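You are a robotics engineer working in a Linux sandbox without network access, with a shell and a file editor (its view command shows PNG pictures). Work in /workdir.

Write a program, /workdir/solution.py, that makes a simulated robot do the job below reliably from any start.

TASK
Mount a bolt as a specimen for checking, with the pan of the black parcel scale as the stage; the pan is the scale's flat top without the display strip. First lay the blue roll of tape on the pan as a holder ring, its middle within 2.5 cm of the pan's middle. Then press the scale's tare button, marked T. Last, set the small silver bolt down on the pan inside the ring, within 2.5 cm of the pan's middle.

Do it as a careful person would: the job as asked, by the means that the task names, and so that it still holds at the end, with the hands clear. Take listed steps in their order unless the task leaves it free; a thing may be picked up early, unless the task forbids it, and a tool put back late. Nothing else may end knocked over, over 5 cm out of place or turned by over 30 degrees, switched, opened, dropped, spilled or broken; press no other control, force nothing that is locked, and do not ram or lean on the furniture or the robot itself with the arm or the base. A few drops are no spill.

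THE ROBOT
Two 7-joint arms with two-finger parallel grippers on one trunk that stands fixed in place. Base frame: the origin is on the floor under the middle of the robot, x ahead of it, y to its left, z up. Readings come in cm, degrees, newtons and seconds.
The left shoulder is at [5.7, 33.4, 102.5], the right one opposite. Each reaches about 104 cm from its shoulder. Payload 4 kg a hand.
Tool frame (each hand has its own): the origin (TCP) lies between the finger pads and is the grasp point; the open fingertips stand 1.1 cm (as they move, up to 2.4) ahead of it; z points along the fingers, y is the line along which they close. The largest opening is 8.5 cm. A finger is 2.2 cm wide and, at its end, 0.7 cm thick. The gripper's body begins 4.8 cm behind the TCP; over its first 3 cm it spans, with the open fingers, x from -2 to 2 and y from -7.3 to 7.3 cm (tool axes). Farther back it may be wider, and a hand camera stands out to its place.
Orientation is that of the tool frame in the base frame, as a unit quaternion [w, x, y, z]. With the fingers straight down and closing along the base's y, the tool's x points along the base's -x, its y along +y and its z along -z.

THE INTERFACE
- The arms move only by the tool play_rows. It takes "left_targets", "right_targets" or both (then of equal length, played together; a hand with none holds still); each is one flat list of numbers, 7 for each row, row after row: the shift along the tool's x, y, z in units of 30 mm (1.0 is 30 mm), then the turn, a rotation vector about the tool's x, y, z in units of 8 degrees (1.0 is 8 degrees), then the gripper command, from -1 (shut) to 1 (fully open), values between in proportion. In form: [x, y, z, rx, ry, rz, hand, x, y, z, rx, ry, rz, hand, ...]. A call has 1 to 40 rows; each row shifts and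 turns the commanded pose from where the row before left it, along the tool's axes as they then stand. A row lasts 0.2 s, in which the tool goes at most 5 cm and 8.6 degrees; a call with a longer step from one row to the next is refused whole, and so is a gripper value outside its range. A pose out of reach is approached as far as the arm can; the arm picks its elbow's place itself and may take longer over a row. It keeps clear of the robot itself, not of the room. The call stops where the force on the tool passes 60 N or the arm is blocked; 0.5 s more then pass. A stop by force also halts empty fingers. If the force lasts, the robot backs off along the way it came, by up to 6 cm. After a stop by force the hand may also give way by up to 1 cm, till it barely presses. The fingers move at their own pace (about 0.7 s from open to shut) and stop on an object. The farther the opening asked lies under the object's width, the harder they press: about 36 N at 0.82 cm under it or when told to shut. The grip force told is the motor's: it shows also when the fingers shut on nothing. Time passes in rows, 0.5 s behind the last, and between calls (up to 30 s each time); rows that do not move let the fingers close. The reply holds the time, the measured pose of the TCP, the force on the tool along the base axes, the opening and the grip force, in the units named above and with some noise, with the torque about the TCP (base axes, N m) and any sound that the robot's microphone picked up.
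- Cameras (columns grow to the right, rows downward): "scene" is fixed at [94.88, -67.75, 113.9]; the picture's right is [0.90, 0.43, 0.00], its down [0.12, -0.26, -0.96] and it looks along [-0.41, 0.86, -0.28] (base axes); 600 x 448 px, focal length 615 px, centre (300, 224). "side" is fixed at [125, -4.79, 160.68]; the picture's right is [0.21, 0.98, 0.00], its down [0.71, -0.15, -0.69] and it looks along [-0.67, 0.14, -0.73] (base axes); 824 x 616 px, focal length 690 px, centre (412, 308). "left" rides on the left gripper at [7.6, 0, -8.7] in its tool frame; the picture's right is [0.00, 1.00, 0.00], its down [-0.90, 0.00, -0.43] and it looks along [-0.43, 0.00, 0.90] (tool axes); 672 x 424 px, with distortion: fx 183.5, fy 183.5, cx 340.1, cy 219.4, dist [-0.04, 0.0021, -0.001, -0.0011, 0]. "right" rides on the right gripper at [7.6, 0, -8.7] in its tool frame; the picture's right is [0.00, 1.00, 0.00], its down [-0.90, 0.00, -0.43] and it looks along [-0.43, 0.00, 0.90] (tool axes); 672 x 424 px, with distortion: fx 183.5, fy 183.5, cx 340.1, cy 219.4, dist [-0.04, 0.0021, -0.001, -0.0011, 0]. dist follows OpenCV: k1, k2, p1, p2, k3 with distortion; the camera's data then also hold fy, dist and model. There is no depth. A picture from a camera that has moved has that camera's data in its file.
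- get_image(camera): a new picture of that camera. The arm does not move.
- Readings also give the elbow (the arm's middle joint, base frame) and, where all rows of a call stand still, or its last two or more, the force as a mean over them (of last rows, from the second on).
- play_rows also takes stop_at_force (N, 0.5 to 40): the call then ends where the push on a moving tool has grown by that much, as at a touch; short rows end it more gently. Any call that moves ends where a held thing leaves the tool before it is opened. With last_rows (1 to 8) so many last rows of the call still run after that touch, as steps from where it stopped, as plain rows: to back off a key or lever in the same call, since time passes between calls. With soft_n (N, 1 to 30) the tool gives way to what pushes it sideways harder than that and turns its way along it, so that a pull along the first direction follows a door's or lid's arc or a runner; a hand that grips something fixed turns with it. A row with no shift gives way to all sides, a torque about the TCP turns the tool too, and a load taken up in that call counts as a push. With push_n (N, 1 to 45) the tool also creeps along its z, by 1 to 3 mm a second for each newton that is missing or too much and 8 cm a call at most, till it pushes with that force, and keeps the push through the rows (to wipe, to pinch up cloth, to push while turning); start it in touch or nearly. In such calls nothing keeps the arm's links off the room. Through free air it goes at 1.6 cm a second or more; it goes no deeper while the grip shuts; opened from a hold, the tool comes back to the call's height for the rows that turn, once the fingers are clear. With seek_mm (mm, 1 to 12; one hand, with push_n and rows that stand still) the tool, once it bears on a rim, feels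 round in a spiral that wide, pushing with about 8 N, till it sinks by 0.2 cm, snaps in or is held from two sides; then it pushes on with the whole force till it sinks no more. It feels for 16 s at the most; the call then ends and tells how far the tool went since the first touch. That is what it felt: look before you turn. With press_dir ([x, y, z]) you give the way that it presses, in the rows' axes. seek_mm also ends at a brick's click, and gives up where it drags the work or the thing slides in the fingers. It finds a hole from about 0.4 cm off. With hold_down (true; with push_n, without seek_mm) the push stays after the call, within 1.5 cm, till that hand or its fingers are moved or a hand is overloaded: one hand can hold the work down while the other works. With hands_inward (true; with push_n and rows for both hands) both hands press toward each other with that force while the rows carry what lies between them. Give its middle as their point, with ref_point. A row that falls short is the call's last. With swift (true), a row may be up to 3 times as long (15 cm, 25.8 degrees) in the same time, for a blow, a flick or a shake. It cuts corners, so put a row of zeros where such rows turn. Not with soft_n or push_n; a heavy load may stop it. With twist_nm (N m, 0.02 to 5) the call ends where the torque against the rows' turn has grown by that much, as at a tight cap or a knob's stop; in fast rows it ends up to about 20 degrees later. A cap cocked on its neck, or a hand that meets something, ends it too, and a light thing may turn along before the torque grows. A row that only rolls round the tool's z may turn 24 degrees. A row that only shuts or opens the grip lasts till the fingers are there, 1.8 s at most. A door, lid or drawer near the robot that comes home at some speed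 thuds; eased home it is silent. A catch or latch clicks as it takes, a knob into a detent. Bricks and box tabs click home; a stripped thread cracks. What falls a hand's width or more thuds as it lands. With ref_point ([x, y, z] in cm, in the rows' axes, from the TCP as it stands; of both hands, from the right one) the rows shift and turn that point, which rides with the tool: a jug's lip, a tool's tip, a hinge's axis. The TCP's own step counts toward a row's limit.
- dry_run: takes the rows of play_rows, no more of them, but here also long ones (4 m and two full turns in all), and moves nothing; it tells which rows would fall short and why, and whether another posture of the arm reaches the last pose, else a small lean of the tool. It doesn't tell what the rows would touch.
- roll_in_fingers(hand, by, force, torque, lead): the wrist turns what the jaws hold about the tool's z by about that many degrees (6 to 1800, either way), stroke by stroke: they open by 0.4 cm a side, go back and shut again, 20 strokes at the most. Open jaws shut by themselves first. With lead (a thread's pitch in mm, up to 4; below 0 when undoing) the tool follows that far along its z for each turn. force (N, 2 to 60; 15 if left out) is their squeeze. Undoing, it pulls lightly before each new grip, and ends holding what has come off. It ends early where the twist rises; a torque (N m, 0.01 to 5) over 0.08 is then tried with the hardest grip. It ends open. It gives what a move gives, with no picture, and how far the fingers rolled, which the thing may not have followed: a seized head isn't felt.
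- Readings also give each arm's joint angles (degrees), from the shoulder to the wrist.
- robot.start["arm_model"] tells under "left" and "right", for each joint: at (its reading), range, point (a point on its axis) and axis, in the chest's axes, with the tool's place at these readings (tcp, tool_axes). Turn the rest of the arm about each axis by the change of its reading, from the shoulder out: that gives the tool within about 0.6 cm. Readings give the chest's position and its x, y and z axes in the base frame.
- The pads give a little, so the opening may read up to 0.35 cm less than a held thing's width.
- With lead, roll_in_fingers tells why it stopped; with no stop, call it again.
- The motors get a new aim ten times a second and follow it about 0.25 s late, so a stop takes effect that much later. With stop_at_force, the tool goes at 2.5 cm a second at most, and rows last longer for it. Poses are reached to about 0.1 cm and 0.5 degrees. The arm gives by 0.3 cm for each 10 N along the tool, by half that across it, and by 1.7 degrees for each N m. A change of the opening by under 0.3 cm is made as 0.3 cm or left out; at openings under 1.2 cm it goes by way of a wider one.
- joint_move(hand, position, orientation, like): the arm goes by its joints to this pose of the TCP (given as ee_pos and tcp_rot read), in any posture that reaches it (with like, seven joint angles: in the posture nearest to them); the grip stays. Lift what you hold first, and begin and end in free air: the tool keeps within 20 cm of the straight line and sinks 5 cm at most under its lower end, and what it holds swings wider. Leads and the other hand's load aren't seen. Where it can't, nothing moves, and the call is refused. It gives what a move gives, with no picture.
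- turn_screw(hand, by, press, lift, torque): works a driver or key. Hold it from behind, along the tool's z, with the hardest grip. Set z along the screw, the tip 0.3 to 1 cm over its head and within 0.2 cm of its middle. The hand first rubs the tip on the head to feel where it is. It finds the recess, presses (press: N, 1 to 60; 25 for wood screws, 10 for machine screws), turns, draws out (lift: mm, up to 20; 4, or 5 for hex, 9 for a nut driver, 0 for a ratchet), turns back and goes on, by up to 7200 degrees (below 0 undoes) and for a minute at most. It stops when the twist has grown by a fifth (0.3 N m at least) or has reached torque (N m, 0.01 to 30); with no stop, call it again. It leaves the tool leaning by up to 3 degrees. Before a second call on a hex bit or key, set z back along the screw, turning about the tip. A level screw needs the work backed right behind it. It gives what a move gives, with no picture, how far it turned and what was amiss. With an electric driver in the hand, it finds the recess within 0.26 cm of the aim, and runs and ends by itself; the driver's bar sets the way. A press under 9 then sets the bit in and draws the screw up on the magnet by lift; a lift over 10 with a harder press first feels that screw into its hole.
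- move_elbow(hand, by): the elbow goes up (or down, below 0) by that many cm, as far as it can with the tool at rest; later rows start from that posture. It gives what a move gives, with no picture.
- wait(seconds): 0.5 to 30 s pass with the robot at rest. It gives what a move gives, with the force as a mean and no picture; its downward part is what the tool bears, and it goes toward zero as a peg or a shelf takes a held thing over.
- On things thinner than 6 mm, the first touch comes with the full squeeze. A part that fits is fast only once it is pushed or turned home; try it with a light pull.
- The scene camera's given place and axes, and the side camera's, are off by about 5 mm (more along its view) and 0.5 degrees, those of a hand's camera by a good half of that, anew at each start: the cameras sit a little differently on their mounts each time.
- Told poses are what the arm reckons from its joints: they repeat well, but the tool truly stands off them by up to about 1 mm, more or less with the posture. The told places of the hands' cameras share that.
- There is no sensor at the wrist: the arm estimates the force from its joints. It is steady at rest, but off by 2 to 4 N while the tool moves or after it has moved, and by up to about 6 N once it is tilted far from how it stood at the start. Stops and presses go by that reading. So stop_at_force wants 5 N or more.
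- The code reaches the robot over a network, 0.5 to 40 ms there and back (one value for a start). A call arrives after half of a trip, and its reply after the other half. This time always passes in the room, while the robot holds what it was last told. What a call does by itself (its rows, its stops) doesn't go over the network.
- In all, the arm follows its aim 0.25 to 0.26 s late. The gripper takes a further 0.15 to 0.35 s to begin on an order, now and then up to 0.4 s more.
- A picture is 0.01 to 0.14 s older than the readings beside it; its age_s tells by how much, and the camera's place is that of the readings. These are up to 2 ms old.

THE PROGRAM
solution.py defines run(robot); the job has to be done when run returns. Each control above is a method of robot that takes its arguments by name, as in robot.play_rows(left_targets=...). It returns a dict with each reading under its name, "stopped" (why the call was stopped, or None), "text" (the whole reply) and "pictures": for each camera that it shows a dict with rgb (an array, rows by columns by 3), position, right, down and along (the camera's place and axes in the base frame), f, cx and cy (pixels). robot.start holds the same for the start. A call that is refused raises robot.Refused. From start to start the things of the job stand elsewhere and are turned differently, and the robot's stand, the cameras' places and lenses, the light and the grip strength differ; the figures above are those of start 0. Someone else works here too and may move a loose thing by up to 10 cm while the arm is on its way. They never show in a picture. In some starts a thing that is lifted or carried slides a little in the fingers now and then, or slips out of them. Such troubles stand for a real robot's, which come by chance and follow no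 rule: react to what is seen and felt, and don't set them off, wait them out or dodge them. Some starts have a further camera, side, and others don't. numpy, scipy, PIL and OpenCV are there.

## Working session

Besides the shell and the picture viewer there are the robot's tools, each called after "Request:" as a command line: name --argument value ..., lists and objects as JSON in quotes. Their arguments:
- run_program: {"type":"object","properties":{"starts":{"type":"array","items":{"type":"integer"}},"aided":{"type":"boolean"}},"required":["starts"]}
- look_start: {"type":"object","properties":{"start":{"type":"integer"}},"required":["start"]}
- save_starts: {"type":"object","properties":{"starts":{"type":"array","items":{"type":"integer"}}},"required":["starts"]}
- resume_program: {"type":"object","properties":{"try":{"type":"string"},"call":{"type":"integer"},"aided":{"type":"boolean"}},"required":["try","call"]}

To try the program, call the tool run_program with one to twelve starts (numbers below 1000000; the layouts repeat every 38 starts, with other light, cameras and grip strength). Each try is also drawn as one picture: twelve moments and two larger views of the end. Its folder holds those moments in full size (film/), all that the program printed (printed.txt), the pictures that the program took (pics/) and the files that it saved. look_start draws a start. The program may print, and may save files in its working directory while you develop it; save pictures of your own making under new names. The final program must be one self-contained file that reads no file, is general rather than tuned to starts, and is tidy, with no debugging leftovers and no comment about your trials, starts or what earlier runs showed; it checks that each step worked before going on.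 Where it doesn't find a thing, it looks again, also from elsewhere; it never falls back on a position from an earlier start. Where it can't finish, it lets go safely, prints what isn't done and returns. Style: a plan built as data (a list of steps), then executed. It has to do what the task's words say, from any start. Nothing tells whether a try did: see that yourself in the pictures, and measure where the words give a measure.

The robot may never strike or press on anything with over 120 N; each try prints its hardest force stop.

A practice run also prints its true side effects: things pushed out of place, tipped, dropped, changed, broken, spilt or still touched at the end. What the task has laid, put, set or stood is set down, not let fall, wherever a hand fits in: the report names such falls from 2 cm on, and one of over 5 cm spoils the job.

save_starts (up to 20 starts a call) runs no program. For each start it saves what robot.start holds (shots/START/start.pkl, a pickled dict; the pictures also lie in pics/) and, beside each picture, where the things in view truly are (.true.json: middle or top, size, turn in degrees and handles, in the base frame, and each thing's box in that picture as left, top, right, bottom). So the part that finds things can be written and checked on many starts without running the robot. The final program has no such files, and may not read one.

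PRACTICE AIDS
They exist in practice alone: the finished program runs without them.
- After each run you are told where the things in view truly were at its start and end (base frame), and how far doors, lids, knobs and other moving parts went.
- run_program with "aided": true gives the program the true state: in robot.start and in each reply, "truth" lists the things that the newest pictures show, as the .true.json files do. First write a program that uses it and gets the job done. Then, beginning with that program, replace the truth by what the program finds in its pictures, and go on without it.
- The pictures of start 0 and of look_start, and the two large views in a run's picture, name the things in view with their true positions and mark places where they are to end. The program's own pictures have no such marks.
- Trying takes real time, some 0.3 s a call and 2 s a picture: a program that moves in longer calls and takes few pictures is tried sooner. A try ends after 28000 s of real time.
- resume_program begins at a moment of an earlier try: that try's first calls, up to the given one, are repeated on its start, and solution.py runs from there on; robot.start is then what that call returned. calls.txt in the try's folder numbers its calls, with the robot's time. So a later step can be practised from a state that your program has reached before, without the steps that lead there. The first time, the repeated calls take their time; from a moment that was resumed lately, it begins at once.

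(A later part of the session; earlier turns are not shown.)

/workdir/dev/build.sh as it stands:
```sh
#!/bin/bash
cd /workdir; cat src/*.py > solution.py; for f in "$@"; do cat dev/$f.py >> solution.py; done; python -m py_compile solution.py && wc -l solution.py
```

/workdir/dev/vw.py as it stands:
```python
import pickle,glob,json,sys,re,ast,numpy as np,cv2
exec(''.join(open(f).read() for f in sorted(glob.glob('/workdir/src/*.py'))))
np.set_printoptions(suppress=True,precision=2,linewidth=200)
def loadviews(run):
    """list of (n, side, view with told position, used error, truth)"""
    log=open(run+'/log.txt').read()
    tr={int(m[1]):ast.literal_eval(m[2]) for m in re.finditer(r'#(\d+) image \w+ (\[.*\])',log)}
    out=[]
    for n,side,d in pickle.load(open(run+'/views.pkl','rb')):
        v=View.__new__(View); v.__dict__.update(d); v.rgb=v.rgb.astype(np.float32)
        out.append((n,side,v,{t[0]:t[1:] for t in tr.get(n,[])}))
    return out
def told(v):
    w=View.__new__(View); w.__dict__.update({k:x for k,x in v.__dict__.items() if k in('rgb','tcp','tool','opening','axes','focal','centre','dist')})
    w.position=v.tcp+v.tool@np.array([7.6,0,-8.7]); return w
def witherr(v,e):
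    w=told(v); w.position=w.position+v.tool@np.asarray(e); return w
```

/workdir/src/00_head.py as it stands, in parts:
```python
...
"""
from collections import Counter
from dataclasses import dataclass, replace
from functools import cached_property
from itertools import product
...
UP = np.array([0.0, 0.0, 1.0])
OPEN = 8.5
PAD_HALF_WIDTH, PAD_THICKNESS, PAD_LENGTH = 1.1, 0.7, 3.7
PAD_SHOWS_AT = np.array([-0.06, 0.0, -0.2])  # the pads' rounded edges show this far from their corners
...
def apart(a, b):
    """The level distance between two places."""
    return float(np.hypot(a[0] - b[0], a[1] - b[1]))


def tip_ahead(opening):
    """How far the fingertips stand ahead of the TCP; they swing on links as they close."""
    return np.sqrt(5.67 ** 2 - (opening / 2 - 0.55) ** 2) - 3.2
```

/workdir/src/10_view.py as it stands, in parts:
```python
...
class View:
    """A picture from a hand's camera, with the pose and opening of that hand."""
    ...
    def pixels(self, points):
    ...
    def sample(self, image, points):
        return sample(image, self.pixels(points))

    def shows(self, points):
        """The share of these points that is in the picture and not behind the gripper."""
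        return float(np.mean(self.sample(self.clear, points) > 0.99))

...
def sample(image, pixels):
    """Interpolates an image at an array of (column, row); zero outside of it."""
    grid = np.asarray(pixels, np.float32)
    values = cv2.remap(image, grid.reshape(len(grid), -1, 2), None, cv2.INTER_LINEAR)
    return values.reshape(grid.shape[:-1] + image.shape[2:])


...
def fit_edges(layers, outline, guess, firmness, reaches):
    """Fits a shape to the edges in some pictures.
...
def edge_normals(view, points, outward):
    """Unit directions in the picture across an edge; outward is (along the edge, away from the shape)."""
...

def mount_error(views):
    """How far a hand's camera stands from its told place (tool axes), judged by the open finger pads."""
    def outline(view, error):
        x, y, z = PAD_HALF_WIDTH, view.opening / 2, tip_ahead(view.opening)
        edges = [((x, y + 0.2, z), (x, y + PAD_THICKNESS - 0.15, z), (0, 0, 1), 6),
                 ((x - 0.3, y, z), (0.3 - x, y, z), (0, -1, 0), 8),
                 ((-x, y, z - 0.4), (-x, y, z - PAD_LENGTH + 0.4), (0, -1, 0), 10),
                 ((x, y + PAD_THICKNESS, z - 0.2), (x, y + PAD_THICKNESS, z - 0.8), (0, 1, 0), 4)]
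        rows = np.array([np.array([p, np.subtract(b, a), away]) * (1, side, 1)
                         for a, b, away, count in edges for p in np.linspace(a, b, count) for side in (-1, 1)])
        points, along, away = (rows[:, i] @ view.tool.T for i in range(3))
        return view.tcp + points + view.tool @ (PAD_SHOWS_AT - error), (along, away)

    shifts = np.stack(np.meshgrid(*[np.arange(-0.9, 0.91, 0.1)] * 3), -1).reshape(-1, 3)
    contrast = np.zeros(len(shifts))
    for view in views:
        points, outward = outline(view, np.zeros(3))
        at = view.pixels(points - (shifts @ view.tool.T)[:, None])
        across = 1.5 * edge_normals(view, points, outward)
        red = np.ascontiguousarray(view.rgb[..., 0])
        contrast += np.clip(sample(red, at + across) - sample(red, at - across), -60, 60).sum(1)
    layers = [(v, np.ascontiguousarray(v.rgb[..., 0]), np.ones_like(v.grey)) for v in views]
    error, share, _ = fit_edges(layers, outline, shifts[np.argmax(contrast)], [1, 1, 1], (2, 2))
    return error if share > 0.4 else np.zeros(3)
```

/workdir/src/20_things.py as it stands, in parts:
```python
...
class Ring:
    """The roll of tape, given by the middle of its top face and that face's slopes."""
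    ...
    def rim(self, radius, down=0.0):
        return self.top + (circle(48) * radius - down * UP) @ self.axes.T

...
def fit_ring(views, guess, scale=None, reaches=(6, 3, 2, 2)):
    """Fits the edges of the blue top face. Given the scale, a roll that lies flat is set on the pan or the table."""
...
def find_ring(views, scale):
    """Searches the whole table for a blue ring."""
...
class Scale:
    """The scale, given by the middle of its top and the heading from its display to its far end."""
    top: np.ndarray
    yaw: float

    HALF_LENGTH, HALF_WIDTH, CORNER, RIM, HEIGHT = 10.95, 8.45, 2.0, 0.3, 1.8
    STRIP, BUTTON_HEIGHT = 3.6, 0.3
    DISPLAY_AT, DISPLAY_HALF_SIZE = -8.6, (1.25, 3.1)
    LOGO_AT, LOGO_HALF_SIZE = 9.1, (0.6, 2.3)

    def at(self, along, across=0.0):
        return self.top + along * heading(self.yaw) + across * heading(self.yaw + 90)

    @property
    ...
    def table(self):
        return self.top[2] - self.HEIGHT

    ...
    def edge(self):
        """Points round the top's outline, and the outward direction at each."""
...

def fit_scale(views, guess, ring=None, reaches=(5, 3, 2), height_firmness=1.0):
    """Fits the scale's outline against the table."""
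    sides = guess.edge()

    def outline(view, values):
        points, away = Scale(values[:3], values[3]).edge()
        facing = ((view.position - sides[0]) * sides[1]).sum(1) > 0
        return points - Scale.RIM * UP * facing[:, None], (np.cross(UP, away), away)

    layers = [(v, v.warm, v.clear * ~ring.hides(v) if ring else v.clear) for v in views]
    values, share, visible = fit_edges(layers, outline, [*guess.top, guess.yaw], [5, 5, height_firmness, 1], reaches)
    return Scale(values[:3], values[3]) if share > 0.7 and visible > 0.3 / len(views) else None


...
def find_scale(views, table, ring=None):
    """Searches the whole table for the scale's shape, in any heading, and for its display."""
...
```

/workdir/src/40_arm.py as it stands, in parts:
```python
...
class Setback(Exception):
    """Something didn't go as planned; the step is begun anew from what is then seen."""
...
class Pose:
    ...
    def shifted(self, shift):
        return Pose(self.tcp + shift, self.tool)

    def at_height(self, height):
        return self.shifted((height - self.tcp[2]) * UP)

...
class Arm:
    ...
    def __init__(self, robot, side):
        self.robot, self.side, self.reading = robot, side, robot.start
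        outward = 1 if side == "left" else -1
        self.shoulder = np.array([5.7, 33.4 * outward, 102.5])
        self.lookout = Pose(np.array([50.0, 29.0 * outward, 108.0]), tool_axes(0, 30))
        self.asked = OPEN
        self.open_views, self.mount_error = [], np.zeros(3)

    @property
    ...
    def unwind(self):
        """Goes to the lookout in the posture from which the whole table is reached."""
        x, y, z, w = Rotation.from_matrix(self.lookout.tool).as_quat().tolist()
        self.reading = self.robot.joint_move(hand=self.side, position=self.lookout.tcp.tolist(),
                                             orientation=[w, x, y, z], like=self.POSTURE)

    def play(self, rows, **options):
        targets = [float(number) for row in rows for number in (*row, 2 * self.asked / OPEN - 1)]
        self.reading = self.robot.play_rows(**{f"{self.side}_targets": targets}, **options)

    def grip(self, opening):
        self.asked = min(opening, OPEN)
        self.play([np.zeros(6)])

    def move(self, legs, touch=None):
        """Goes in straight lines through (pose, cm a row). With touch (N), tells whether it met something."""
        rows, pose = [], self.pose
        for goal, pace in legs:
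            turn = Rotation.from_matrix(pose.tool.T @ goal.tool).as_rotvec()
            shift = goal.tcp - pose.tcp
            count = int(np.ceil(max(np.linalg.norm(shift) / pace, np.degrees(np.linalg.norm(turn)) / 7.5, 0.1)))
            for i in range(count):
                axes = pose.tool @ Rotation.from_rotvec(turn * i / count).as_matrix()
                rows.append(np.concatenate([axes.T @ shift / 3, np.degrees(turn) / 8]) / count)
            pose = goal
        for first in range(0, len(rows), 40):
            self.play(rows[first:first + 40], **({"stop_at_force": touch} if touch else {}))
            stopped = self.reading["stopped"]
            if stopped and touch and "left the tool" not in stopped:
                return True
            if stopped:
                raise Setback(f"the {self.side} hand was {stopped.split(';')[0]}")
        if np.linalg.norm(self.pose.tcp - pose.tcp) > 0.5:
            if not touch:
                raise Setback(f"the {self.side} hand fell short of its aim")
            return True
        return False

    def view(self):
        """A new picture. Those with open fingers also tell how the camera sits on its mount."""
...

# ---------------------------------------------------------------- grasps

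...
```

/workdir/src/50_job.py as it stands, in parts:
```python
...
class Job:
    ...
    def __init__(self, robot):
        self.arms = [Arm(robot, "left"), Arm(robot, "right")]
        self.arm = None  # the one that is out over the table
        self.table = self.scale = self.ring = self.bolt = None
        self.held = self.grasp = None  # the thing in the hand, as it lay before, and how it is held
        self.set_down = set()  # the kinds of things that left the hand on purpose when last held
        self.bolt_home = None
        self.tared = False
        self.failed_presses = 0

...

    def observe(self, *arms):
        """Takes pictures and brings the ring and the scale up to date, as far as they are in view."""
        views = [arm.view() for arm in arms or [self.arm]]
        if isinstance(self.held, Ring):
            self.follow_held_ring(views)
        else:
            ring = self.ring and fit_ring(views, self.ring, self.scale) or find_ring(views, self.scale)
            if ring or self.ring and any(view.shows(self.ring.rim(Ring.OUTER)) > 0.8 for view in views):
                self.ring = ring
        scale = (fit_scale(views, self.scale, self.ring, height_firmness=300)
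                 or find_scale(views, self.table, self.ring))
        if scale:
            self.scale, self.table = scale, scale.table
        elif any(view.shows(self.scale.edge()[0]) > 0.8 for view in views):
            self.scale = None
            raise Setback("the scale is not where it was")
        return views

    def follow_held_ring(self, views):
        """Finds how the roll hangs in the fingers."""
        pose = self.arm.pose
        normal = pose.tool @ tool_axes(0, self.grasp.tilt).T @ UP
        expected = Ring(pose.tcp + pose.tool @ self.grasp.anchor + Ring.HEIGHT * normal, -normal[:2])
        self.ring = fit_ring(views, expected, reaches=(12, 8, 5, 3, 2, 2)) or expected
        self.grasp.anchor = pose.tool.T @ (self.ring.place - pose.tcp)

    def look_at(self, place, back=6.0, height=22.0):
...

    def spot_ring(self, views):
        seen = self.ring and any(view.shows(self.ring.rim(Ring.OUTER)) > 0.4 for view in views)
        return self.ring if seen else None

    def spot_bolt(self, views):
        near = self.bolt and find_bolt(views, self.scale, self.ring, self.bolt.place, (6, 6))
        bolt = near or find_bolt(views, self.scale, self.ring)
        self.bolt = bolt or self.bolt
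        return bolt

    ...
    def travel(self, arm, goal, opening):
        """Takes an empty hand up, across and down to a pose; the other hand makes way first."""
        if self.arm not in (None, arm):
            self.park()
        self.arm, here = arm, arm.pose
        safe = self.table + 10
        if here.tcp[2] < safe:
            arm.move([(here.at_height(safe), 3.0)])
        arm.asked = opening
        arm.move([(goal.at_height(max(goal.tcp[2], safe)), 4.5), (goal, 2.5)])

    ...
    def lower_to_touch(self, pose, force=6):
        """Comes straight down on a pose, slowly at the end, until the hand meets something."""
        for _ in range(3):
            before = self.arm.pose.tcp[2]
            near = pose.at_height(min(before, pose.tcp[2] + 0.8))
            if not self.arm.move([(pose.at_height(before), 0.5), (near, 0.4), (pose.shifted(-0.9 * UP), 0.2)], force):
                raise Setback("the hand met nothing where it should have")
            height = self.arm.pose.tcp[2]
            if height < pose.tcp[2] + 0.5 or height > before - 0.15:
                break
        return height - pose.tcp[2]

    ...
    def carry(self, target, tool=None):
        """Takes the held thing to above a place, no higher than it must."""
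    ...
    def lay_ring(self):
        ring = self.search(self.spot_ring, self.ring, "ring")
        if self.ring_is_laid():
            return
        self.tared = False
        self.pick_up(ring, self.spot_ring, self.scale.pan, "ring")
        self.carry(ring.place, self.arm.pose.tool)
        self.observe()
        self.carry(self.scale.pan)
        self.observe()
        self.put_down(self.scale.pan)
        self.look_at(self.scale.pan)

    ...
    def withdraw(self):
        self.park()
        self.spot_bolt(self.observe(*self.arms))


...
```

View /workdir/v/a.png

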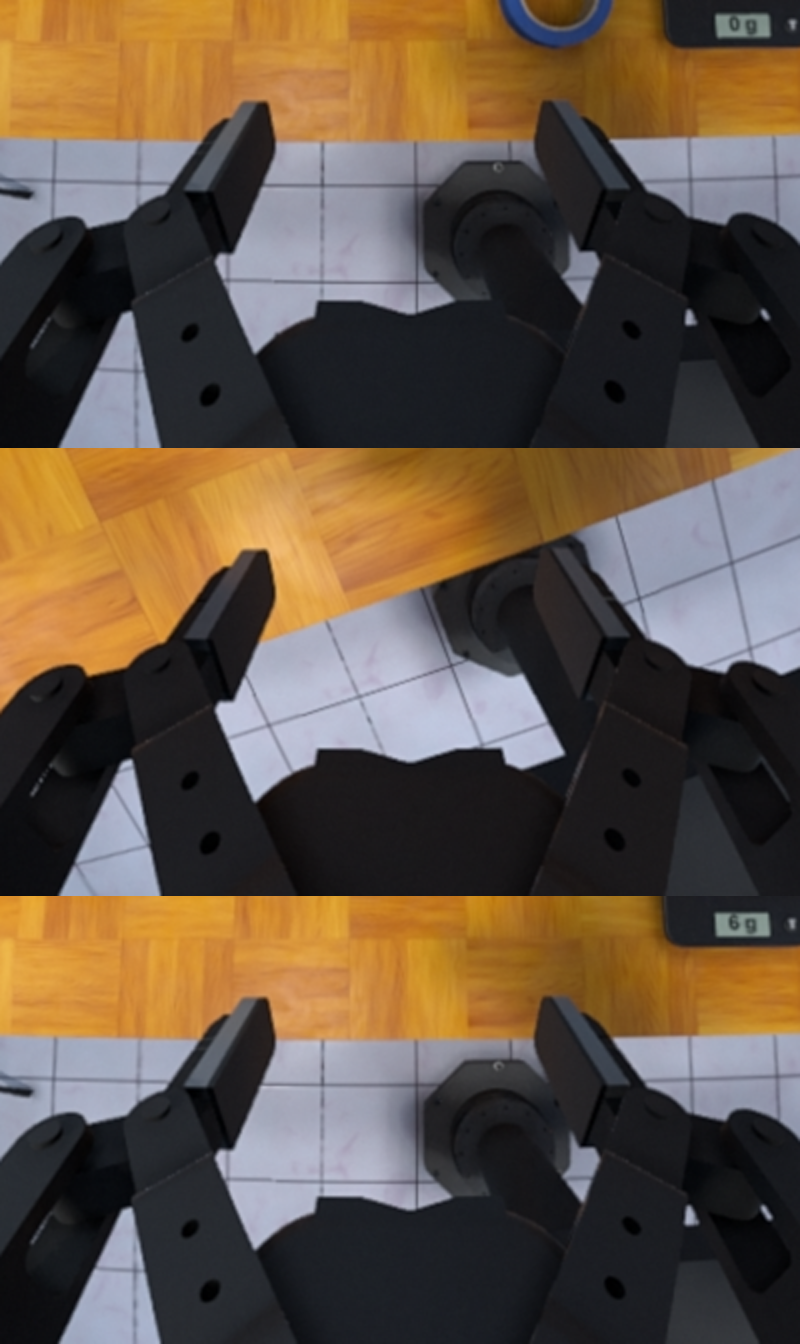

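```bash
cd /workdir && python - <<'EOF'
import re
p='src/10_view.py'; s=open(p).read()
old=s[s.index('def mount_error(views):'):]
new='''def mount_error(view, backdrop):
    """How far a hand's camera stands from its told place (tool axes), judged by the open finger pads.

    backdrop: an image from that camera in which the pads stand dark against what is behind them.
    """
    x, y, z = PAD_HALF_WIDTH, view.opening / 2, tip_ahead(view.opening)
    edges = [((x, y + 0.2, z), (x, y + PAD_THICKNESS - 0.15, z), (0, 0, 1), 6),
             ((x - 0.3, y, z), (0.3 - x, y, z), (0, -1, 0), 8),
             ((-x, y, z - 0.4), (-x, y, z - PAD_LENGTH + 0.4), (0, -1, 0), 10),
             ((x, y + PAD_THICKNESS, z - 0.2), (x, y + PAD_THICKNESS, z - 0.8), (0, 1, 0), 4)]
    rows = np.array([np.array([p, np.subtract(b, a), away]) * (1, side, 1)
                     for a, b, away, count in edges for p in np.linspace(a, b, count) for side in (-1, 1)])
    points, *outward = (rows[:, i] @ view.tool.T for i in range(3))
    points += view.tcp + view.tool @ PAD_SHOWS_AT

    shifts = np.stack(np.meshgrid(*[np.arange(-1.1, 1.11, 0.1)] * 3), -1).reshape(-1, 3)
    at = view.pixels(points - (shifts @ view.tool.T)[:, None])
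    across = 1.5 * edge_normals(view, points, outward)
    contrast = np.clip(sample(backdrop, at + across) - sample(backdrop, at - across), -60, 60).sum(1)
    error, share, _ = fit_edges([(view, backdrop, np.ones_like(backdrop))],
                                lambda _, shift: (points - view.tool @ shift, outward),
                                shifts[np.argmax(contrast)], [1, 1, 1], (2, 2))
    return error if share > 0.4 else np.zeros(3)
'''
open(p,'w').write(s.replace(old,new))
EOF
cat > dev/t9.py <<'EOF'
exec(open('/workdir/dev/vw.py').read())
import time
for run in sorted(glob.glob('runs/00[67]_*')):
    V=loadviews(run)
    for side in('left','right'):
        b=0; out=[]
        for n,s,v,T in V:
            if s==side and v.opening>8.4:
                w=told(v); b=np.maximum(b,w.rgb[...,0]); t=time.time(); out.append(mount_error(w,b)); dt=time.time()-t
        out=np.array(out)
        print(run[-7:],side,len(out),out[0],'maxdev',np.abs(out-out[-1]).max(0),round(dt,2))
EOF
python dev/t9.py; for s in 38 39 40 41 42 43 44 45 46 47 48 49; do echo $s $(grep -m1 'find_scale' runs/007_start$s/log.txt) $(grep -m1 -o "'parcel ', \[[^]]*\]" runs/007_start$s/log.txt); done
```

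```text
_start0 left 7 [-0.27  0.08 -0.11] maxdev [0.03 0.03 0.02] 0.06
_start0 right 3 [-0.09 -0.11  0.21] maxdev [0.01 0.03 0.01] 0.06
_start7 left 7 [-0.14  0.12 -0.29] maxdev [0.05 0.06 0.07] 0.06
_start7 right 3 [ 0.26 -0.17  0.63] maxdev [0.04 0.02 0.01] 0.06
start38 left 10 [-0.14 -0.04 -0.07] maxdev [0.03 0.03 0.04] 0.05
start38 right 1 [ 0.21 -0.14  0.44] maxdev [0. 0. 0.] 0.07
start39 left 10 [-0.63 -0.08  0.73] maxdev [0.04 0.03 0.1 ] 0.05
start39 right 1 [ 0.19 -0.05  0.08] maxdev [0. 0. 0.] 0.05
start40 left 7 [ 0.38  0.16 -0.16] maxdev [0.02 0.05 0.05] 0.05
start40 right 4 [ 0.31 -0.28 -0.66] maxdev [0.02 0.02 0.05] 0.05
start41 left 9 [ 0.18 -0.05  0.1 ] maxdev [0.04 0.04 0.05] 0.05
start41 right 4 [ 0.06 -0.    0.59] maxdev [0.04 0.02 0.04] 0.06
start42 left 3 [-0.03 -0.1   0.31] maxdev [0.03 0.03 0.05] 0.06
start42 right 7 [ 0.15 -0.21 -0.12] maxdev [0.06 0.04 0.09] 0.06
start43 left 10 [-0.02 -0.33  0.02] maxdev [0.03 0.02 0.1 ] 0.05
start43 right 1 [-0.12  0.08  0.23] maxdev [0. 0. 0.] 0.06
start44 left 8 [-0.04  0.15 -0.42] maxdev [0.03 0.04 0.03] 0.05
start44 right 4 [ 0.07 -0.19  0.14] maxdev [0.01 0.02 0.04] 0.06
start45 left 4 [ 0.14 -0.22  0.07] maxdev [0.03 0.01 0.04] 0.05
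start45 right 7 [-0.21  0.11 -0.48] maxdev [0.06 0.02 0.16] 0.05
start46 left 3 [0.28 0.09 0.22] maxdev [0.02 0.01 0.02] 0.06
start46 right 7 [ 0.24 -0.31  0.08] maxdev [0.01 0.02 0.04] 0.06
start47 left 10 [ 0.39 -0.01 -0.02] maxdev [0.02 0.02 0.05] 0.06
start47 right 4 [ 0.38 -0.37  0.45] maxdev [0.01 0.03 0.04] 0.06
start48 left 10 [-0.03 -0.22  0.08] maxdev [0.04 0.03 0.07] 0.05
start48 right 1 [ 0.15  0.2  -0.46] maxdev [0. 0. 0.] 0.05
start49 left 4 [-0.17 -0.06  0.5 ] maxdev [0.02 0.04 0.02] 0.05
start49 right 8 [ 0.33  0.05 -0.79] maxdev [0.02 0.05 0.04] 0.05
38 find_scale -> Scale pan[81.8 -2.16 81.83] -0.2 'parcel ', [80.0, -2.0, 80.9]
39 find_scale -> Scale pan[76.95 7.93 81.69] -0.0 'parcel ', [75.0, 8.0, 80.9]
40 find_scale -> Scale pan[81.44 -1.92 81.63] 0.2 'parcel ', [80.0, -2.0, 80.9]
41 find_scale -> Scale pan[76.65 -2.22 81.79] -0.1 'parcel ', [75.0, -2.0, 80.9]
42 find_scale -> Scale pan[66.83 -6.96 81.69] 0.0 'parcel ', [65.0, -7.0, 80.9]
43 find_scale -> Scale pan[71.97 2.85 81.63] -0.0 'parcel ', [70.0, 3.0, 80.9]
44 find_scale -> Scale pan[71.68 3.18 81.7 ] 0.3 'parcel ', [70.0, 3.0, 80.9]
45 find_scale -> Scale pan[66.74 -2.02 81.9 ] 0.2 'parcel ', [65.0, -2.0, 80.9]
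46 find_scale -> Scale pan[71.7 -7.08 81.64] 0.1 'parcel ', [70.0, -7.0, 80.9]
47 find_scale -> Scale pan[71.74 -2.12 81.71] -0.0 'parcel ', [70.0, -2.0, 80.9]
48 find_scale -> Scale pan[77. 2.75 81.82] -0.3 'parcel ', [75.0, 3.0, 80.9]
49 find_scale -> Scale pan[76.57 -6.96 81.7 ] -0.0 'parcel ', [75.0, -7.0, 80.9]
```

```bash
cd /workdir && cut -c1-230 runs/007_start41/log.txt | sed 's/err \[array.*//' | sed -n 8,62p; echo; cut -c1-230 runs/007_start47/log.txt | sed 's/err \[array.*//' | sed -n 8,36p
```

```text
    spot_bolt -> Bolt[ 70.04 -19.08  79.99] None
== lay_ring
look_at ['[69.99 17.81 79.99]', '7', '22']
  #5 play_rows left 6 touch None t 20.2 [58.77, 20.47, 91.35] F [0.2, -0.2, -0.1] w 8.53 J [4, 29, -13, 99, 10, 36, -8] []
  #6 image left [('masking', [70.0, 18.0, 81.2], 0, -90.0), ('bolt', [70.0, -19.0, 81.0], 0, -90.0), ('parcel ', [75.0, -2.0, 80.9], 0, -90.0)]
    observe -> Scale pan[76.68 -2.09 81.84] -0.0 Ring[69.96 17.87 79.99] lean 0.0 
pick_up ['Ring[69.96 17.87 79.99] lean 0.0', '[76.68 -2.09 81.84]', 'ring']
    plan_grasp -> Grasp left tilt 21 open 4.3 az -14 tcp [70.56 22.46 83.29]
  #7 play_rows left 5 touch None t 22.0 [70.62, 22.41, 86.36] F [-1.0, -0.7, -0.4] w 4.32 J [2, 44, -11, 82, 11, 34, -3] []
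  #8 image left [('masking', [73.6, 24.4, 81.2], 0, -88.0), ('bolt', [70.0, -19.0, 81.0], 0, -90.0), ('parcel ', [75.0, -2.0, 80.9], 0, -90.0)]
    observe -> Scale pan[76.6  -2.13 81.83] 0.0 Ring[73.35 24.04 80.04] lean 0.0 
    plan_grasp -> Grasp left tilt 21 open 4.3 az -8 tcp [73.48 28.67 83.34]
  #9 play_rows left 2 touch None t 23.1 [70.56, 22.48, 90.01] F [-0.9, -1.7, -1.5] w 4.32 J [2, 41, -12, 80, 10, 40, -2] []
  #10 play_rows left 4 touch None t 24.4 [73.49, 28.63, 86.3] F [-0.4, -0.7, 0.0] w 4.28 J [-3, 46, -10, 76, 9, 38, -1] []
  #11 image left [('masking', [73.6, 24.4, 81.2], 0, -88.0), ('bolt', [70.0, -19.0, 81.0], 0, -90.0)]
    observe -> Scale pan[76.61 -2.33 81.87] 0.2 Ring[73.5  24.33 80.03] lean 0.0 
  #12 play_rows left 8 touch 10 t 26.6 [73.56, 29.0, 83.34] F [-0.3, -0.6, 1.3] w 4.28 J [-3, 48, -10, 78, 10, 33, -1] []
  #13 play_rows left 1 touch None t 28.2 [73.57, 28.98, 83.35] F [0.0, -0.3, 1.4] w 1.88 J [-3, 48, -10, 78, 10, 33, -2] []
carry ['[69.96 17.87 79.99]', '[[ 0.92 -0.14  0.36]\n [-0.13 -0.99 -0.05]\n [ 0.36  0.   -0.93]]']
  #14 play_rows left 6 touch None t 29.9 [70.12, 22.46, 84.9] F [0.0, 0.7, -1.2] w 1.59 J [6, 44, -7, 84, 10, 32, -9] []
  #15 image left [('masking', [70.1, 17.8, 81.3], 0, -86.0), ('bolt', [70.0, -19.0, 81.0], 0, -90.0), ('parcel ', [75.0, -2.0, 80.9], 0, -90.0)]
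    observe -> Scale pan[76.64 -2.21 81.84] 0.0 Ring[70.01 17.71 80.07] lean 0.6 
carry ['[76.64 -2.21 81.84]']
  #16 play_rows left 16 touch None t 31.5 [72.18, 17.43, 87.11] F [-0.7, -0.2, -2.0] w 0.0 J [9, 46, -8, 75, 10, 39, -8] ['stopped in row 6 (left hand): the held thing left the tool; the commanded pose is now the measured one']
== FAILED
== let_go
let_go []
  #17 play_rows left 1 touch None t 32.6 [72.18, 17.44, 87.13] F [0.1, -0.8, -2.0] w 1.68 J [9, 46, -8, 75, 10, 39, -8] []
  #18 play_rows left 2 touch None t 33.6 [72.16, 17.44, 90.01] F [-0.2, -0.5, -2.8] w 1.68 J [9, 44, -9, 73, 10, 43, -7] []
== lay_ring
look_at ['[71.64 12.72 80.04]', '7', '22']
  #19 play_rows left 1 touch None t 34.3 [72.17, 17.45, 90.03] F [-0.1, -0.4, -2.7] w 1.68 J [9, 44, -9, 73, 10, 43, -7] []
  #20 play_rows left 4 touch None t 35.6 [60.52, 16.2, 91.46] F [-0.4, -1.1, -0.5] w 8.53 J [10, 32, -11, 93, 10, 39, -7] []
  #21 image left [('masking', [70.6, 16.2, 81.2], 0, -85.0), ('bolt', [70.0, -19.0, 81.0], 0, -90.0), ('parcel ', [75.0, -2.0, 80.9], 0, -90.0)]
    observe -> Scale pan[76.63 -2.03 81.83] 0.0 Ring[70.5  16.11 80.04] lean 0.0 
pick_up ['Ring[70.5  16.11 80.04] lean 0.0', '[76.63 -2.03 81.83]', 'ring']
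    plan_grasp -> Grasp left tilt 21 open 4.3 az -15 tcp [71.2  20.68 83.34]
  #22 play_rows left 5 touch None t 37.9 [71.29, 20.65, 86.34] F [-0.8, -0.4, 0.3] w 4.32 J [4, 45, -10, 79, 9, 36, -2] []
  #23 image left [('masking', [70.6, 16.2, 81.2], 0, -85.0), ('bolt', [70.0, -19.0, 81.0], 0, -90.0), ('parcel ', [75.0, -2.0, 80.9], 0, -90.0)]
    observe -> Scale pan[76.67 -2.09 81.89] 0.2 Ring[70.61 16.12 80.03] lean 0.0 
  #24 play_rows left 7 touch 10 t 39.9 [71.27, 20.73, 83.37] F [-0.8, -1.4, 0.6] w 4.32 J [5, 47, -9, 81, 9, 32, -2] []
  #25 play_rows left 1 touch None t 41.2 [71.27, 20.73, 83.39] F [-0.9, -1.5, 0.7] w 1.88 J [5, 47, -9, 81, 9, 32, -2] []
carry ['[70.5  16.11 80.04]', '[[ 0.9  -0.26  0.35]\n [-0.24 -0.97 -0.09]\n [ 0.36 -0.   -0.93]]']
  #26 play_rows left 2 touch None t 42.1 [71.19, 20.65, 84.81] F [0.1, -0.2, -2.6] w 1.88 J [5, 46, -9, 80, 9, 34, -2] []
  #27 image left [('masking', [70.6, 16.1, 82.7], 0, -85.0), ('bolt', [70.0, -19.0, 81.0], 0, -90.0), ('parcel ', [75.0, -2.0, 80.9], 0, -90.0)]
    observe -> Scale pan[76.7  -2.09 81.9 ] 0.6 Ring[70.54 16.02 81.54] lean 0.7 
carry ['[76.7  -2.09 81.9 ]']
  #28 play_rows left 15 touch None t 45.8 [78.28, 2.39, 86.47] F [-0.6, -1.3, -1.2] w 1.88 J [19, 62, -11, 42, 10, 55, 0] []
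  #29 image left [('masking', [76.7, -2.0, 84.3], 0, -97.0), ('bolt', [70.0, -19.0, 81.0], 0, -90.0), ('parcel ', [75.0, -2.0, 80.9], 0, -90.0)]
    observe -> Scale pan[76.71 -2.07 81.85] -0.0 Ring[76.74 -1.99 83.24] lean 1.1 
put_down ['[76.71 -2.07 81.85]']
  #30 play_rows left 12 touch 6 t 48.4 [78.3, 2.23, 85.16] F [-1.0, 0.5, 1.6] w 1.88 J [19, 63, -11, 43, 10, 54, 0] ['stopped in row 10 (left hand): the force on the tool changed by as much as was asked; the commanded pose now l']
    lower_to_touch -> 0.08866993873027695
  #31 play_rows left 1 touch None t 49.5 [78.3, 2.23, 85.16] F [-1.0, 0.5, 1.3] w 3.6 J [19, 63, -11, 43, 10, 54, 0] []
look_at ['[76.71 -2.07 81.85]']

    spot_bolt -> Bolt[ 64.84 -18.96  79.91] None
== lay_ring
look_at ['[64.99 17.93 79.91]', '7', '22']
  #5 play_rows left 6 touch None t 17.9 [53.74, 20.79, 91.24] F [0.1, 0.2, 1.1] w 8.52 J [4, 24, -14, 108, 11, 32, -10] []
  #6 image left [('masking', [65.0, 18.0, 81.2], 0, -90.0), ('bolt', [65.0, -19.0, 81.0], 0, -90.0), ('parcel ', [70.0, -2.0, 80.9], 0, -90.0)]
    observe -> Scale pan[71.71 -2.05 81.8 ] 0.2 Ring[65.02 17.96 79.91] lean 0.0 
pick_up ['Ring[65.02 17.96 79.91] lean 0.0', '[71.71 -2.05 81.8 ]', 'ring']
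    plan_grasp -> Grasp left tilt 15 open 4.3 az -15 tcp [65.82 22.5  83.18]
  #7 play_rows left 5 touch None t 19.6 [65.84, 22.53, 86.19] F [1.4, 0.9, 0.7] w 4.29 J [2, 41, -13, 85, 11, 39, -3] []
  #8 image left [('masking', [59.9, 20.3, 81.2], 0, -88.0), ('bolt', [65.0, -19.0, 81.0], 0, -90.0), ('parcel ', [70.0, -2.0, 80.9], 0, -90.0)]
    observe -> Scale pan[71.75 -1.97 81.8 ] 0.2 Ring[65.02 17.96 79.91] lean 0.0 
  #9 play_rows left 7 touch 10 t 21.6 [65.89, 22.41, 84.86] F [1.9, 0.3, 1.6] w 4.29 J [2, 42, -12, 86, 11, 38, -3] ['stopped in row 7 (left hand): the force on the tool changed by as much as was asked; the commanded pose now li']
== FAILED
== let_go
let_go []
  #10 play_rows left 3 touch None t 22.7 [65.82, 22.43, 89.95] F [-1.1, 0.2, 0.1] w 4.29 J [1, 39, -13, 82, 10, 45, -2] []
== lay_ring
look_at ['[65.02 17.96 79.91]', '7', '22']
  #11 play_rows left 1 touch None t 23.4 [65.82, 22.44, 89.99] F [-1.1, 0.1, 0.1] w 4.29 J [1, 38, -13, 82, 10, 45, -2] []
  #12 play_rows left 4 touch None t 24.7 [53.72, 20.85, 91.46] F [0.0, 0.5, -0.8] w 8.52 J [4, 23, -13, 108, 10, 32, -9] []
  #13 image left [('masking', [59.9, 20.2, 81.2], 0, -88.0), ('bolt', [65.0, -19.0, 81.0], 0, -90.0), ('parcel ', [70.0, -2.0, 80.9], 0, -90.0)]
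    observe -> Scale pan[71.87 -2.56 81.81] 0.0 Ring[59.95 19.97 80.63] lean 0.4 
pick_up ['Ring[59.95 19.97 80.63] lean 0.4', '[71.87 -2.56 81.81]', 'ring']
    plan_grasp -> Grasp left tilt 15 open 4.3 az -14 tcp [60.71 24.53 83.88]
  #14 play_rows left 4 touch None t 26.3 [60.74, 24.55, 86.83] F [-0.2, 0.4, 2.0] w 4.29 J [0, 35, -12, 96, 10, 36, -2] []
  #15 image left [('masking', [59.9, 20.2, 81.2], 0, -88.0), ('bolt', [65.0, -19.0, 81.0], 0, -90.0), ('parcel ', [70.0, -2.0, 80.9], 0, -90.0)]
    observe -> Scale pan[71.73 -2.84 81.82] 0.3 Ring[60.05 19.93 80.67] lean 0.3 
  #16 play_rows left 7 touch 10 t 29.0 [60.82, 24.53, 84.06] F [0.6, -0.2, -0.1] w 4.29 J [0, 38, -11, 98, 10, 30, -3] []
  #17 play_rows left 1 touch None t 31.1 [60.85, 24.52, 84.07] F [0.3, -0.5, 1.4] w 1.83 J [0, 38, -11, 98, 10, 30, -3] []
```

```bash
cd /workdir && cat > dev/t10.py <<'EOF'
exec(open('/workdir/dev/vw.py').read())
rows=[]
for run in sorted(glob.glob('runs/00[67]_*')):
    V=loadviews(run); b={'left':0,'right':0}; e={}
    for n,s,v,T in V:
        w=told(v)
        if v.opening>8.4: b[s]=np.maximum(b[s],w.rgb[...,0]); e[s]=mount_error(w,b[s])
        w=witherr(v,e[s])
        if 'masking' not in T or 'parcel ' not in T: continue
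        c=np.array(T['masking'][0]); sc=Scale(np.array(T['parcel '][0])+[0,0,.9],0.)
        if abs(c[2]-81.25)>.1 and abs(c[2]-83.05)>.1: continue
        g=Ring(c+[0,0,1.25],np.zeros(2))
        r=fit_ring([w],g,sc); d=w.position-g.top
        el=np.degrees(np.arctan2(d[2],np.hypot(*d[:2])))
        f=find_ring([w],sc)
        s2=fit_scale([w],sc,g,height_firmness=300); s3=fit_scale([w],sc,g,height_firmness=1e5)
        rows.append((run[-7:],n,round(el),round(w.shows(g.rim(5.6)),2),None if r is None else r.top-g.top,None if r is None else round(r.lean,1),f is not None,round(w.shows(sc.edge()[0]),2),None if s2 is None else s2.top-sc.top,None if s3 is None else s3.top-sc.top))
print(len(rows))
print('ring odd')
for r in rows:
    if r[4] is None or np.abs(r[4]).max()>.35 or r[5]>0 or not r[6]: print(*r[:7])
print('scale odd')
for r in rows:
    if r[8] is None or np.abs(r[8]).max()>.35 or r[9] is None or np.abs(r[9]).max()>.35: print(*r[:2],*r[7:])
print('elev',sorted(r[2] for r in rows)[:40])
EOF
python dev/t10.py
```

```text
230
ring odd
_start7 32 37 0.88 [-0.02  0.05  0.19] 0.2 True
start38 51 53 1.0 [ 0.01  0.02 -0.11] 0.4 True
start40 38 39 0.56 [-0.35  0.04  0.05] 0.0 True
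start41 8 78 0.79 [-0.17 -0.35  0.05] 0.0 True
start44 31 53 1.0 [-0.03  0.12 -0.11] 0.3 True
start44 46 37 0.44 None None True
start46 32 37 1.0 [-0.19  0.03 -0.09] 0.1 True
start47 8 52 0.42 None None False
start48 4 34 1.0 [ 0.5  -0.12  0.05] 0.0 True
start49 63 39 1.0 [-0.37  0.07  0.05] 0.0 True
scale odd
_start0 32 1.0 [-0.09  0.04 -0.14] None
start38 37 0.72 [-0.05 -0.07 -0.16] None
start38 51 0.72 [-0.14  0.   -0.19] None
start40 40 1.0 [-0.21  0.1  -0.18] None
start44 8 0.66 [ 0.    0.18 -0.18] None
start44 19 1.0 [-0.06  0.09 -0.22] None
start44 21 0.87 [-0.07  0.1  -0.23] None
start44 23 0.72 [-0.21  0.05 -0.17] None
start44 29 0.88 [-0.06  0.1  -0.22] None
start44 31 0.72 [-0.14  0.09 -0.19] None
start44 37 0.87 [-0.07  0.08 -0.24] None
start44 39 0.72 [-0.21  0.05 -0.18] None
start44 43 0.87 [-0.07  0.08 -0.22] None
start47 45 0.72 [-0.2  -0.06 -0.16] None
start49 3 1.0 [-0.36  0.07 -0.05] [-0.39  0.12 -0.  ]
start49 20 1.0 [-0.17 -0.04 -0.14] None
start49 63 1.0 [-0.35  0.1  -0.05] [-0.36  0.14 -0.  ]
elev [32, 34, 34, 35, 37, 37, 37, 37, 37, 37, 38, 38, 38, 38, 38, 38, 39, 39, 39, 39, 39, 39, 39, 39, 39, 39, 40, 40, 41, 41, 42, 43, 44, 45, 45, 46, 47, 47, 48, 48]
```

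```bash
cd /workdir && cat > dev/t11.py <<'EOF'
exec(open('/workdir/dev/vw.py').read())
D=[]
for run in sorted(glob.glob('runs/00[67]_*')):
    V=loadviews(run); b={'left':0,'right':0}; e={}
    for n,s,v,T in V:
        w=told(v)
        if v.opening>8.4: b[s]=np.maximum(b[s],w.rgb[...,0]); e[s]=mount_error(w,b[s])
        w=witherr(v,e[s])
        if 'masking' not in T or 'parcel ' not in T: continue
        c=np.array(T['masking'][0]); D.append((w,np.array(T['parcel '][0])+[0,0,.9],Ring(c+[0,0,1.25],np.zeros(2))))
for L_,W_ in((10.95,8.45),(10.9,8.42),(10.88,8.38),(10.85,8.35)):
    Scale.HALF_LENGTH,Scale.HALF_WIDTH=L_,W_
    E=[];fail=0;fail2=0
    for w,c,g in D:
        sc=Scale(c,0.); s=fit_scale([w],sc,g,height_firmness=300)
        if s is None: fail+=1
        else: E.append(s.top-c)
        fail2+=fit_scale([w],sc,g,height_firmness=1e5) is None
    E=np.array(E); print(L_,W_,fail,fail2,E.mean(0),E.std(0),np.abs(E).max(0))
EOF
python dev/t11.py
```

```text
10.95 8.45 0 16 [-0.04 -0.   -0.06] [0.09 0.08 0.06] [0.36 0.28 0.24]
10.9 8.42 0 5 [-0.05  0.   -0.01] [0.09 0.09 0.06] [0.39 0.32 0.18]
10.88 8.38 0 5 [-0.06  0.01  0.03] [0.09 0.11 0.06] [0.4  0.34 0.18]
10.85 8.35 0 18 [-0.07  0.01  0.07] [0.1  0.13 0.06] [0.42 0.39 0.21]
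```

```bash
cd /workdir && python - <<'EOF'
def sub(p,*pairs):
    s=open(p).read()
    for a,b in pairs:
        assert s.count(a)==1,(p,a,s.count(a))
        s=s.replace(a,b)
    open(p,'w').write(s)
sub('src/00_head.py',("from collections import Counter\n","from collections import Counter\nfrom contextlib import suppress\n"))
sub('src/20_things.py',
 ("10.95, 8.45, 2.0","10.9, 8.4, 2.0"),
 ('''def fit_scale(views, guess, ring=None, reaches=(5, 3, 2), height_firmness=1.0):
    """Fits the scale's outline against the table."""
''','''def fit_scale(views, guess, ring=None, reaches=(5, 3, 2)):
    """Fits the scale's outline against the table. A single picture tells little of its height."""
'''),
 ('''    values, share, visible = fit_edges(layers, outline, [*guess.top, guess.yaw], [5, 5, height_firmness, 1], reaches)
''','''    firmness = [5, 5, 1 if len(views) > 1 else 600, 1]
    values, share, visible = fit_edges(layers, outline, [*guess.top, guess.yaw], firmness, reaches)
'''))
s=open('src/40_arm.py').read()
a=s.index("    def move(self, legs, touch=None):"); b=s.index("# ---------------------------------------------------------------- grasps")
s=s[:a]+'''    def rows_through(self, legs):
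        rows, pose = [], self.pose
        for goal, pace in legs:
            turn = Rotation.from_matrix(pose.tool.T @ goal.tool).as_rotvec()
            shift = goal.tcp - pose.tcp
            count = int(np.ceil(max(np.linalg.norm(shift) / pace, np.degrees(np.linalg.norm(turn)) / 7.5, 0.1)))
            for i in range(count):
                axes = pose.tool @ Rotation.from_rotvec(turn * i / count).as_matrix()
                rows.append(np.concatenate([axes.T @ shift / 3, np.degrees(turn) / 8]) / count)
            pose = goal
        return rows

    def move(self, legs, touch=None):
        """Goes in straight lines through (pose, cm a row). With touch (N), tells whether it met something."""
        for course in (legs, legs[-1:]):  # a move that begins under load ends off by what the arm had given
            rows = self.rows_through(course)
            for first in range(0, len(rows), 40):
                self.play(rows[first:first + 40], **({"stop_at_force": touch} if touch else {}))
                stopped = self.reading["stopped"]
                if stopped and touch and "left the tool" not in stopped:
                    return True
                if stopped:
                    raise Setback(stopped.split(";")[0])
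            arrived = np.linalg.norm(self.pose.tcp - legs[-1][0].tcp) < 0.5
            if arrived or touch:
                return not arrived
        raise Setback(f"the {self.side} hand fell short of its aim")

    def view(self):
        """A new picture. Those with open fingers also tell how the camera sits on its mount."""
        if self.asked > 0 and abs(self.opening - self.asked) > 0.35:
            self.grip(self.asked)
        picture, pose = self.robot.get_image(camera=self.side)["pictures"][self.side], self.pose
        if self.opening > OPEN - 0.1:
            as_told = View(picture, pose.tcp, pose.tool, self.opening)
            self.brightest = np.maximum(self.brightest, as_told.rgb[..., 0])
            self.mount_error = mount_error(as_told, self.brightest)
        return View(picture, pose.tcp, pose.tool, self.opening, self.mount_error)


'''+s[b:]
open('src/40_arm.py','w').write(s)
sub('src/40_arm.py',
 ("        self.open_views, self.mount_error = [], np.zeros(3)\n",
  "        self.brightest = 0.0  # each pixel's highest value so far, in the pictures with open fingers\n        self.mount_error = np.zeros(3)\n"),
 ('''        """Goes to the lookout in the posture from which the whole table is reached."""
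        x, y, z, w = Rotation.from_matrix(self.lookout.tool).as_quat().tolist()
        self.reading = self.robot.joint_move(hand=self.side, position=self.lookout.tcp.tolist(),
                                             orientation=[w, x, y, z], like=self.POSTURE)
''','''        """Goes to the lookout, if it can, in the posture from which the whole table is reached."""
        x, y, z, w = Rotation.from_matrix(self.lookout.tool).as_quat().tolist()
        with suppress(self.robot.Refused):
            self.reading = self.robot.joint_move(hand=self.side, position=self.lookout.tcp.tolist(),
                                                 orientation=[w, x, y, z], like=self.POSTURE)
'''))
s=open('src/50_job.py').read()
a=s.index("    def observe(self, *arms):"); b=s.index("    def follow_held_ring(self, views):")
s=s[:a]+'''    def observe(self, *arms):
        """Takes pictures and brings the ring and the scale up to date, as far as they are in view."""
        views = [arm.view() for arm in arms or [self.arm]]
        if isinstance(self.held, Ring):
            self.follow_held_ring(views)
        else:
            self.follow_ring(views)
        self.follow_scale(views)
        return views

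    def follow_scale(self, views):
        expected = Scale(np.array([*self.scale.top[:2], self.table + Scale.HEIGHT]), self.scale.yaw)
        scale = fit_scale(views, expected, self.ring) or find_scale(views, self.table, self.ring)
        if scale:
            self.scale = scale
        elif any(view.shows(self.scale.edge()[0]) > 0.8 for view in views):
            self.scale = None
            raise Setback("the scale is not where it was")

    def follow_ring(self, views):
        ring = self.ring and fit_ring(views, self.ring, self.scale) or find_ring(views, self.scale)
        self.ring_in_view = ring is not None
        if ring or self.ring and any(view.shows(self.ring.rim(Ring.OUTER)) > 0.55 for view in views):
            self.ring = ring

'''+s[b:]
open('src/50_job.py','w').write(s)
sub('src/50_job.py',
 ("        self.held = self.grasp = None ","        self.ring_in_view = False  # whether the newest pictures showed it\n        self.held = self.grasp = None "),
 ('''        seen = self.ring and any(view.shows(self.ring.rim(Ring.OUTER)) > 0.4 for view in views)
        return self.ring if seen else None
''','''        return self.ring if self.ring_in_view else None
'''),
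 ("def spot_ring(self, views):","def spot_ring(self, _views):"),
 ("        if here.tcp[2] < safe:\n","        if here.tcp[2] < safe - 0.5:\n"),
 ('''            if not self.arm.move([(pose.at_height(before), 0.5), (near, 0.4), (pose.shifted(-0.9 * UP), 0.2)], force):
''','''            beyond = pose.shifted(-(0.5 + 0.08 * force) * UP)
            if not self.arm.move([(pose.at_height(before), 0.5), (near, 0.4), (beyond, 0.2)], force):
'''),
 ('''        self.carry(ring.place, self.arm.pose.tool)
        self.observe()
''','''        anchor = self.grasp.anchor
        self.carry(self.held.place, self.arm.pose.tool)
        self.observe()
        if (self.grasp.anchor - anchor)[2] > 1.0:
            raise Setback("the ring has slid toward the fingertips")
'''),
 ('''        self.spot_bolt(self.observe(*self.arms))
''','''        from_near = self.bolt
        from_afar = self.spot_bolt(self.observe(*self.arms))
        if from_afar and apart(from_afar.place, from_near.place) < 1.5:
            self.bolt = from_near
'''))
EOF
dev/build.sh wrap
```

```text
1221 solution.py
```

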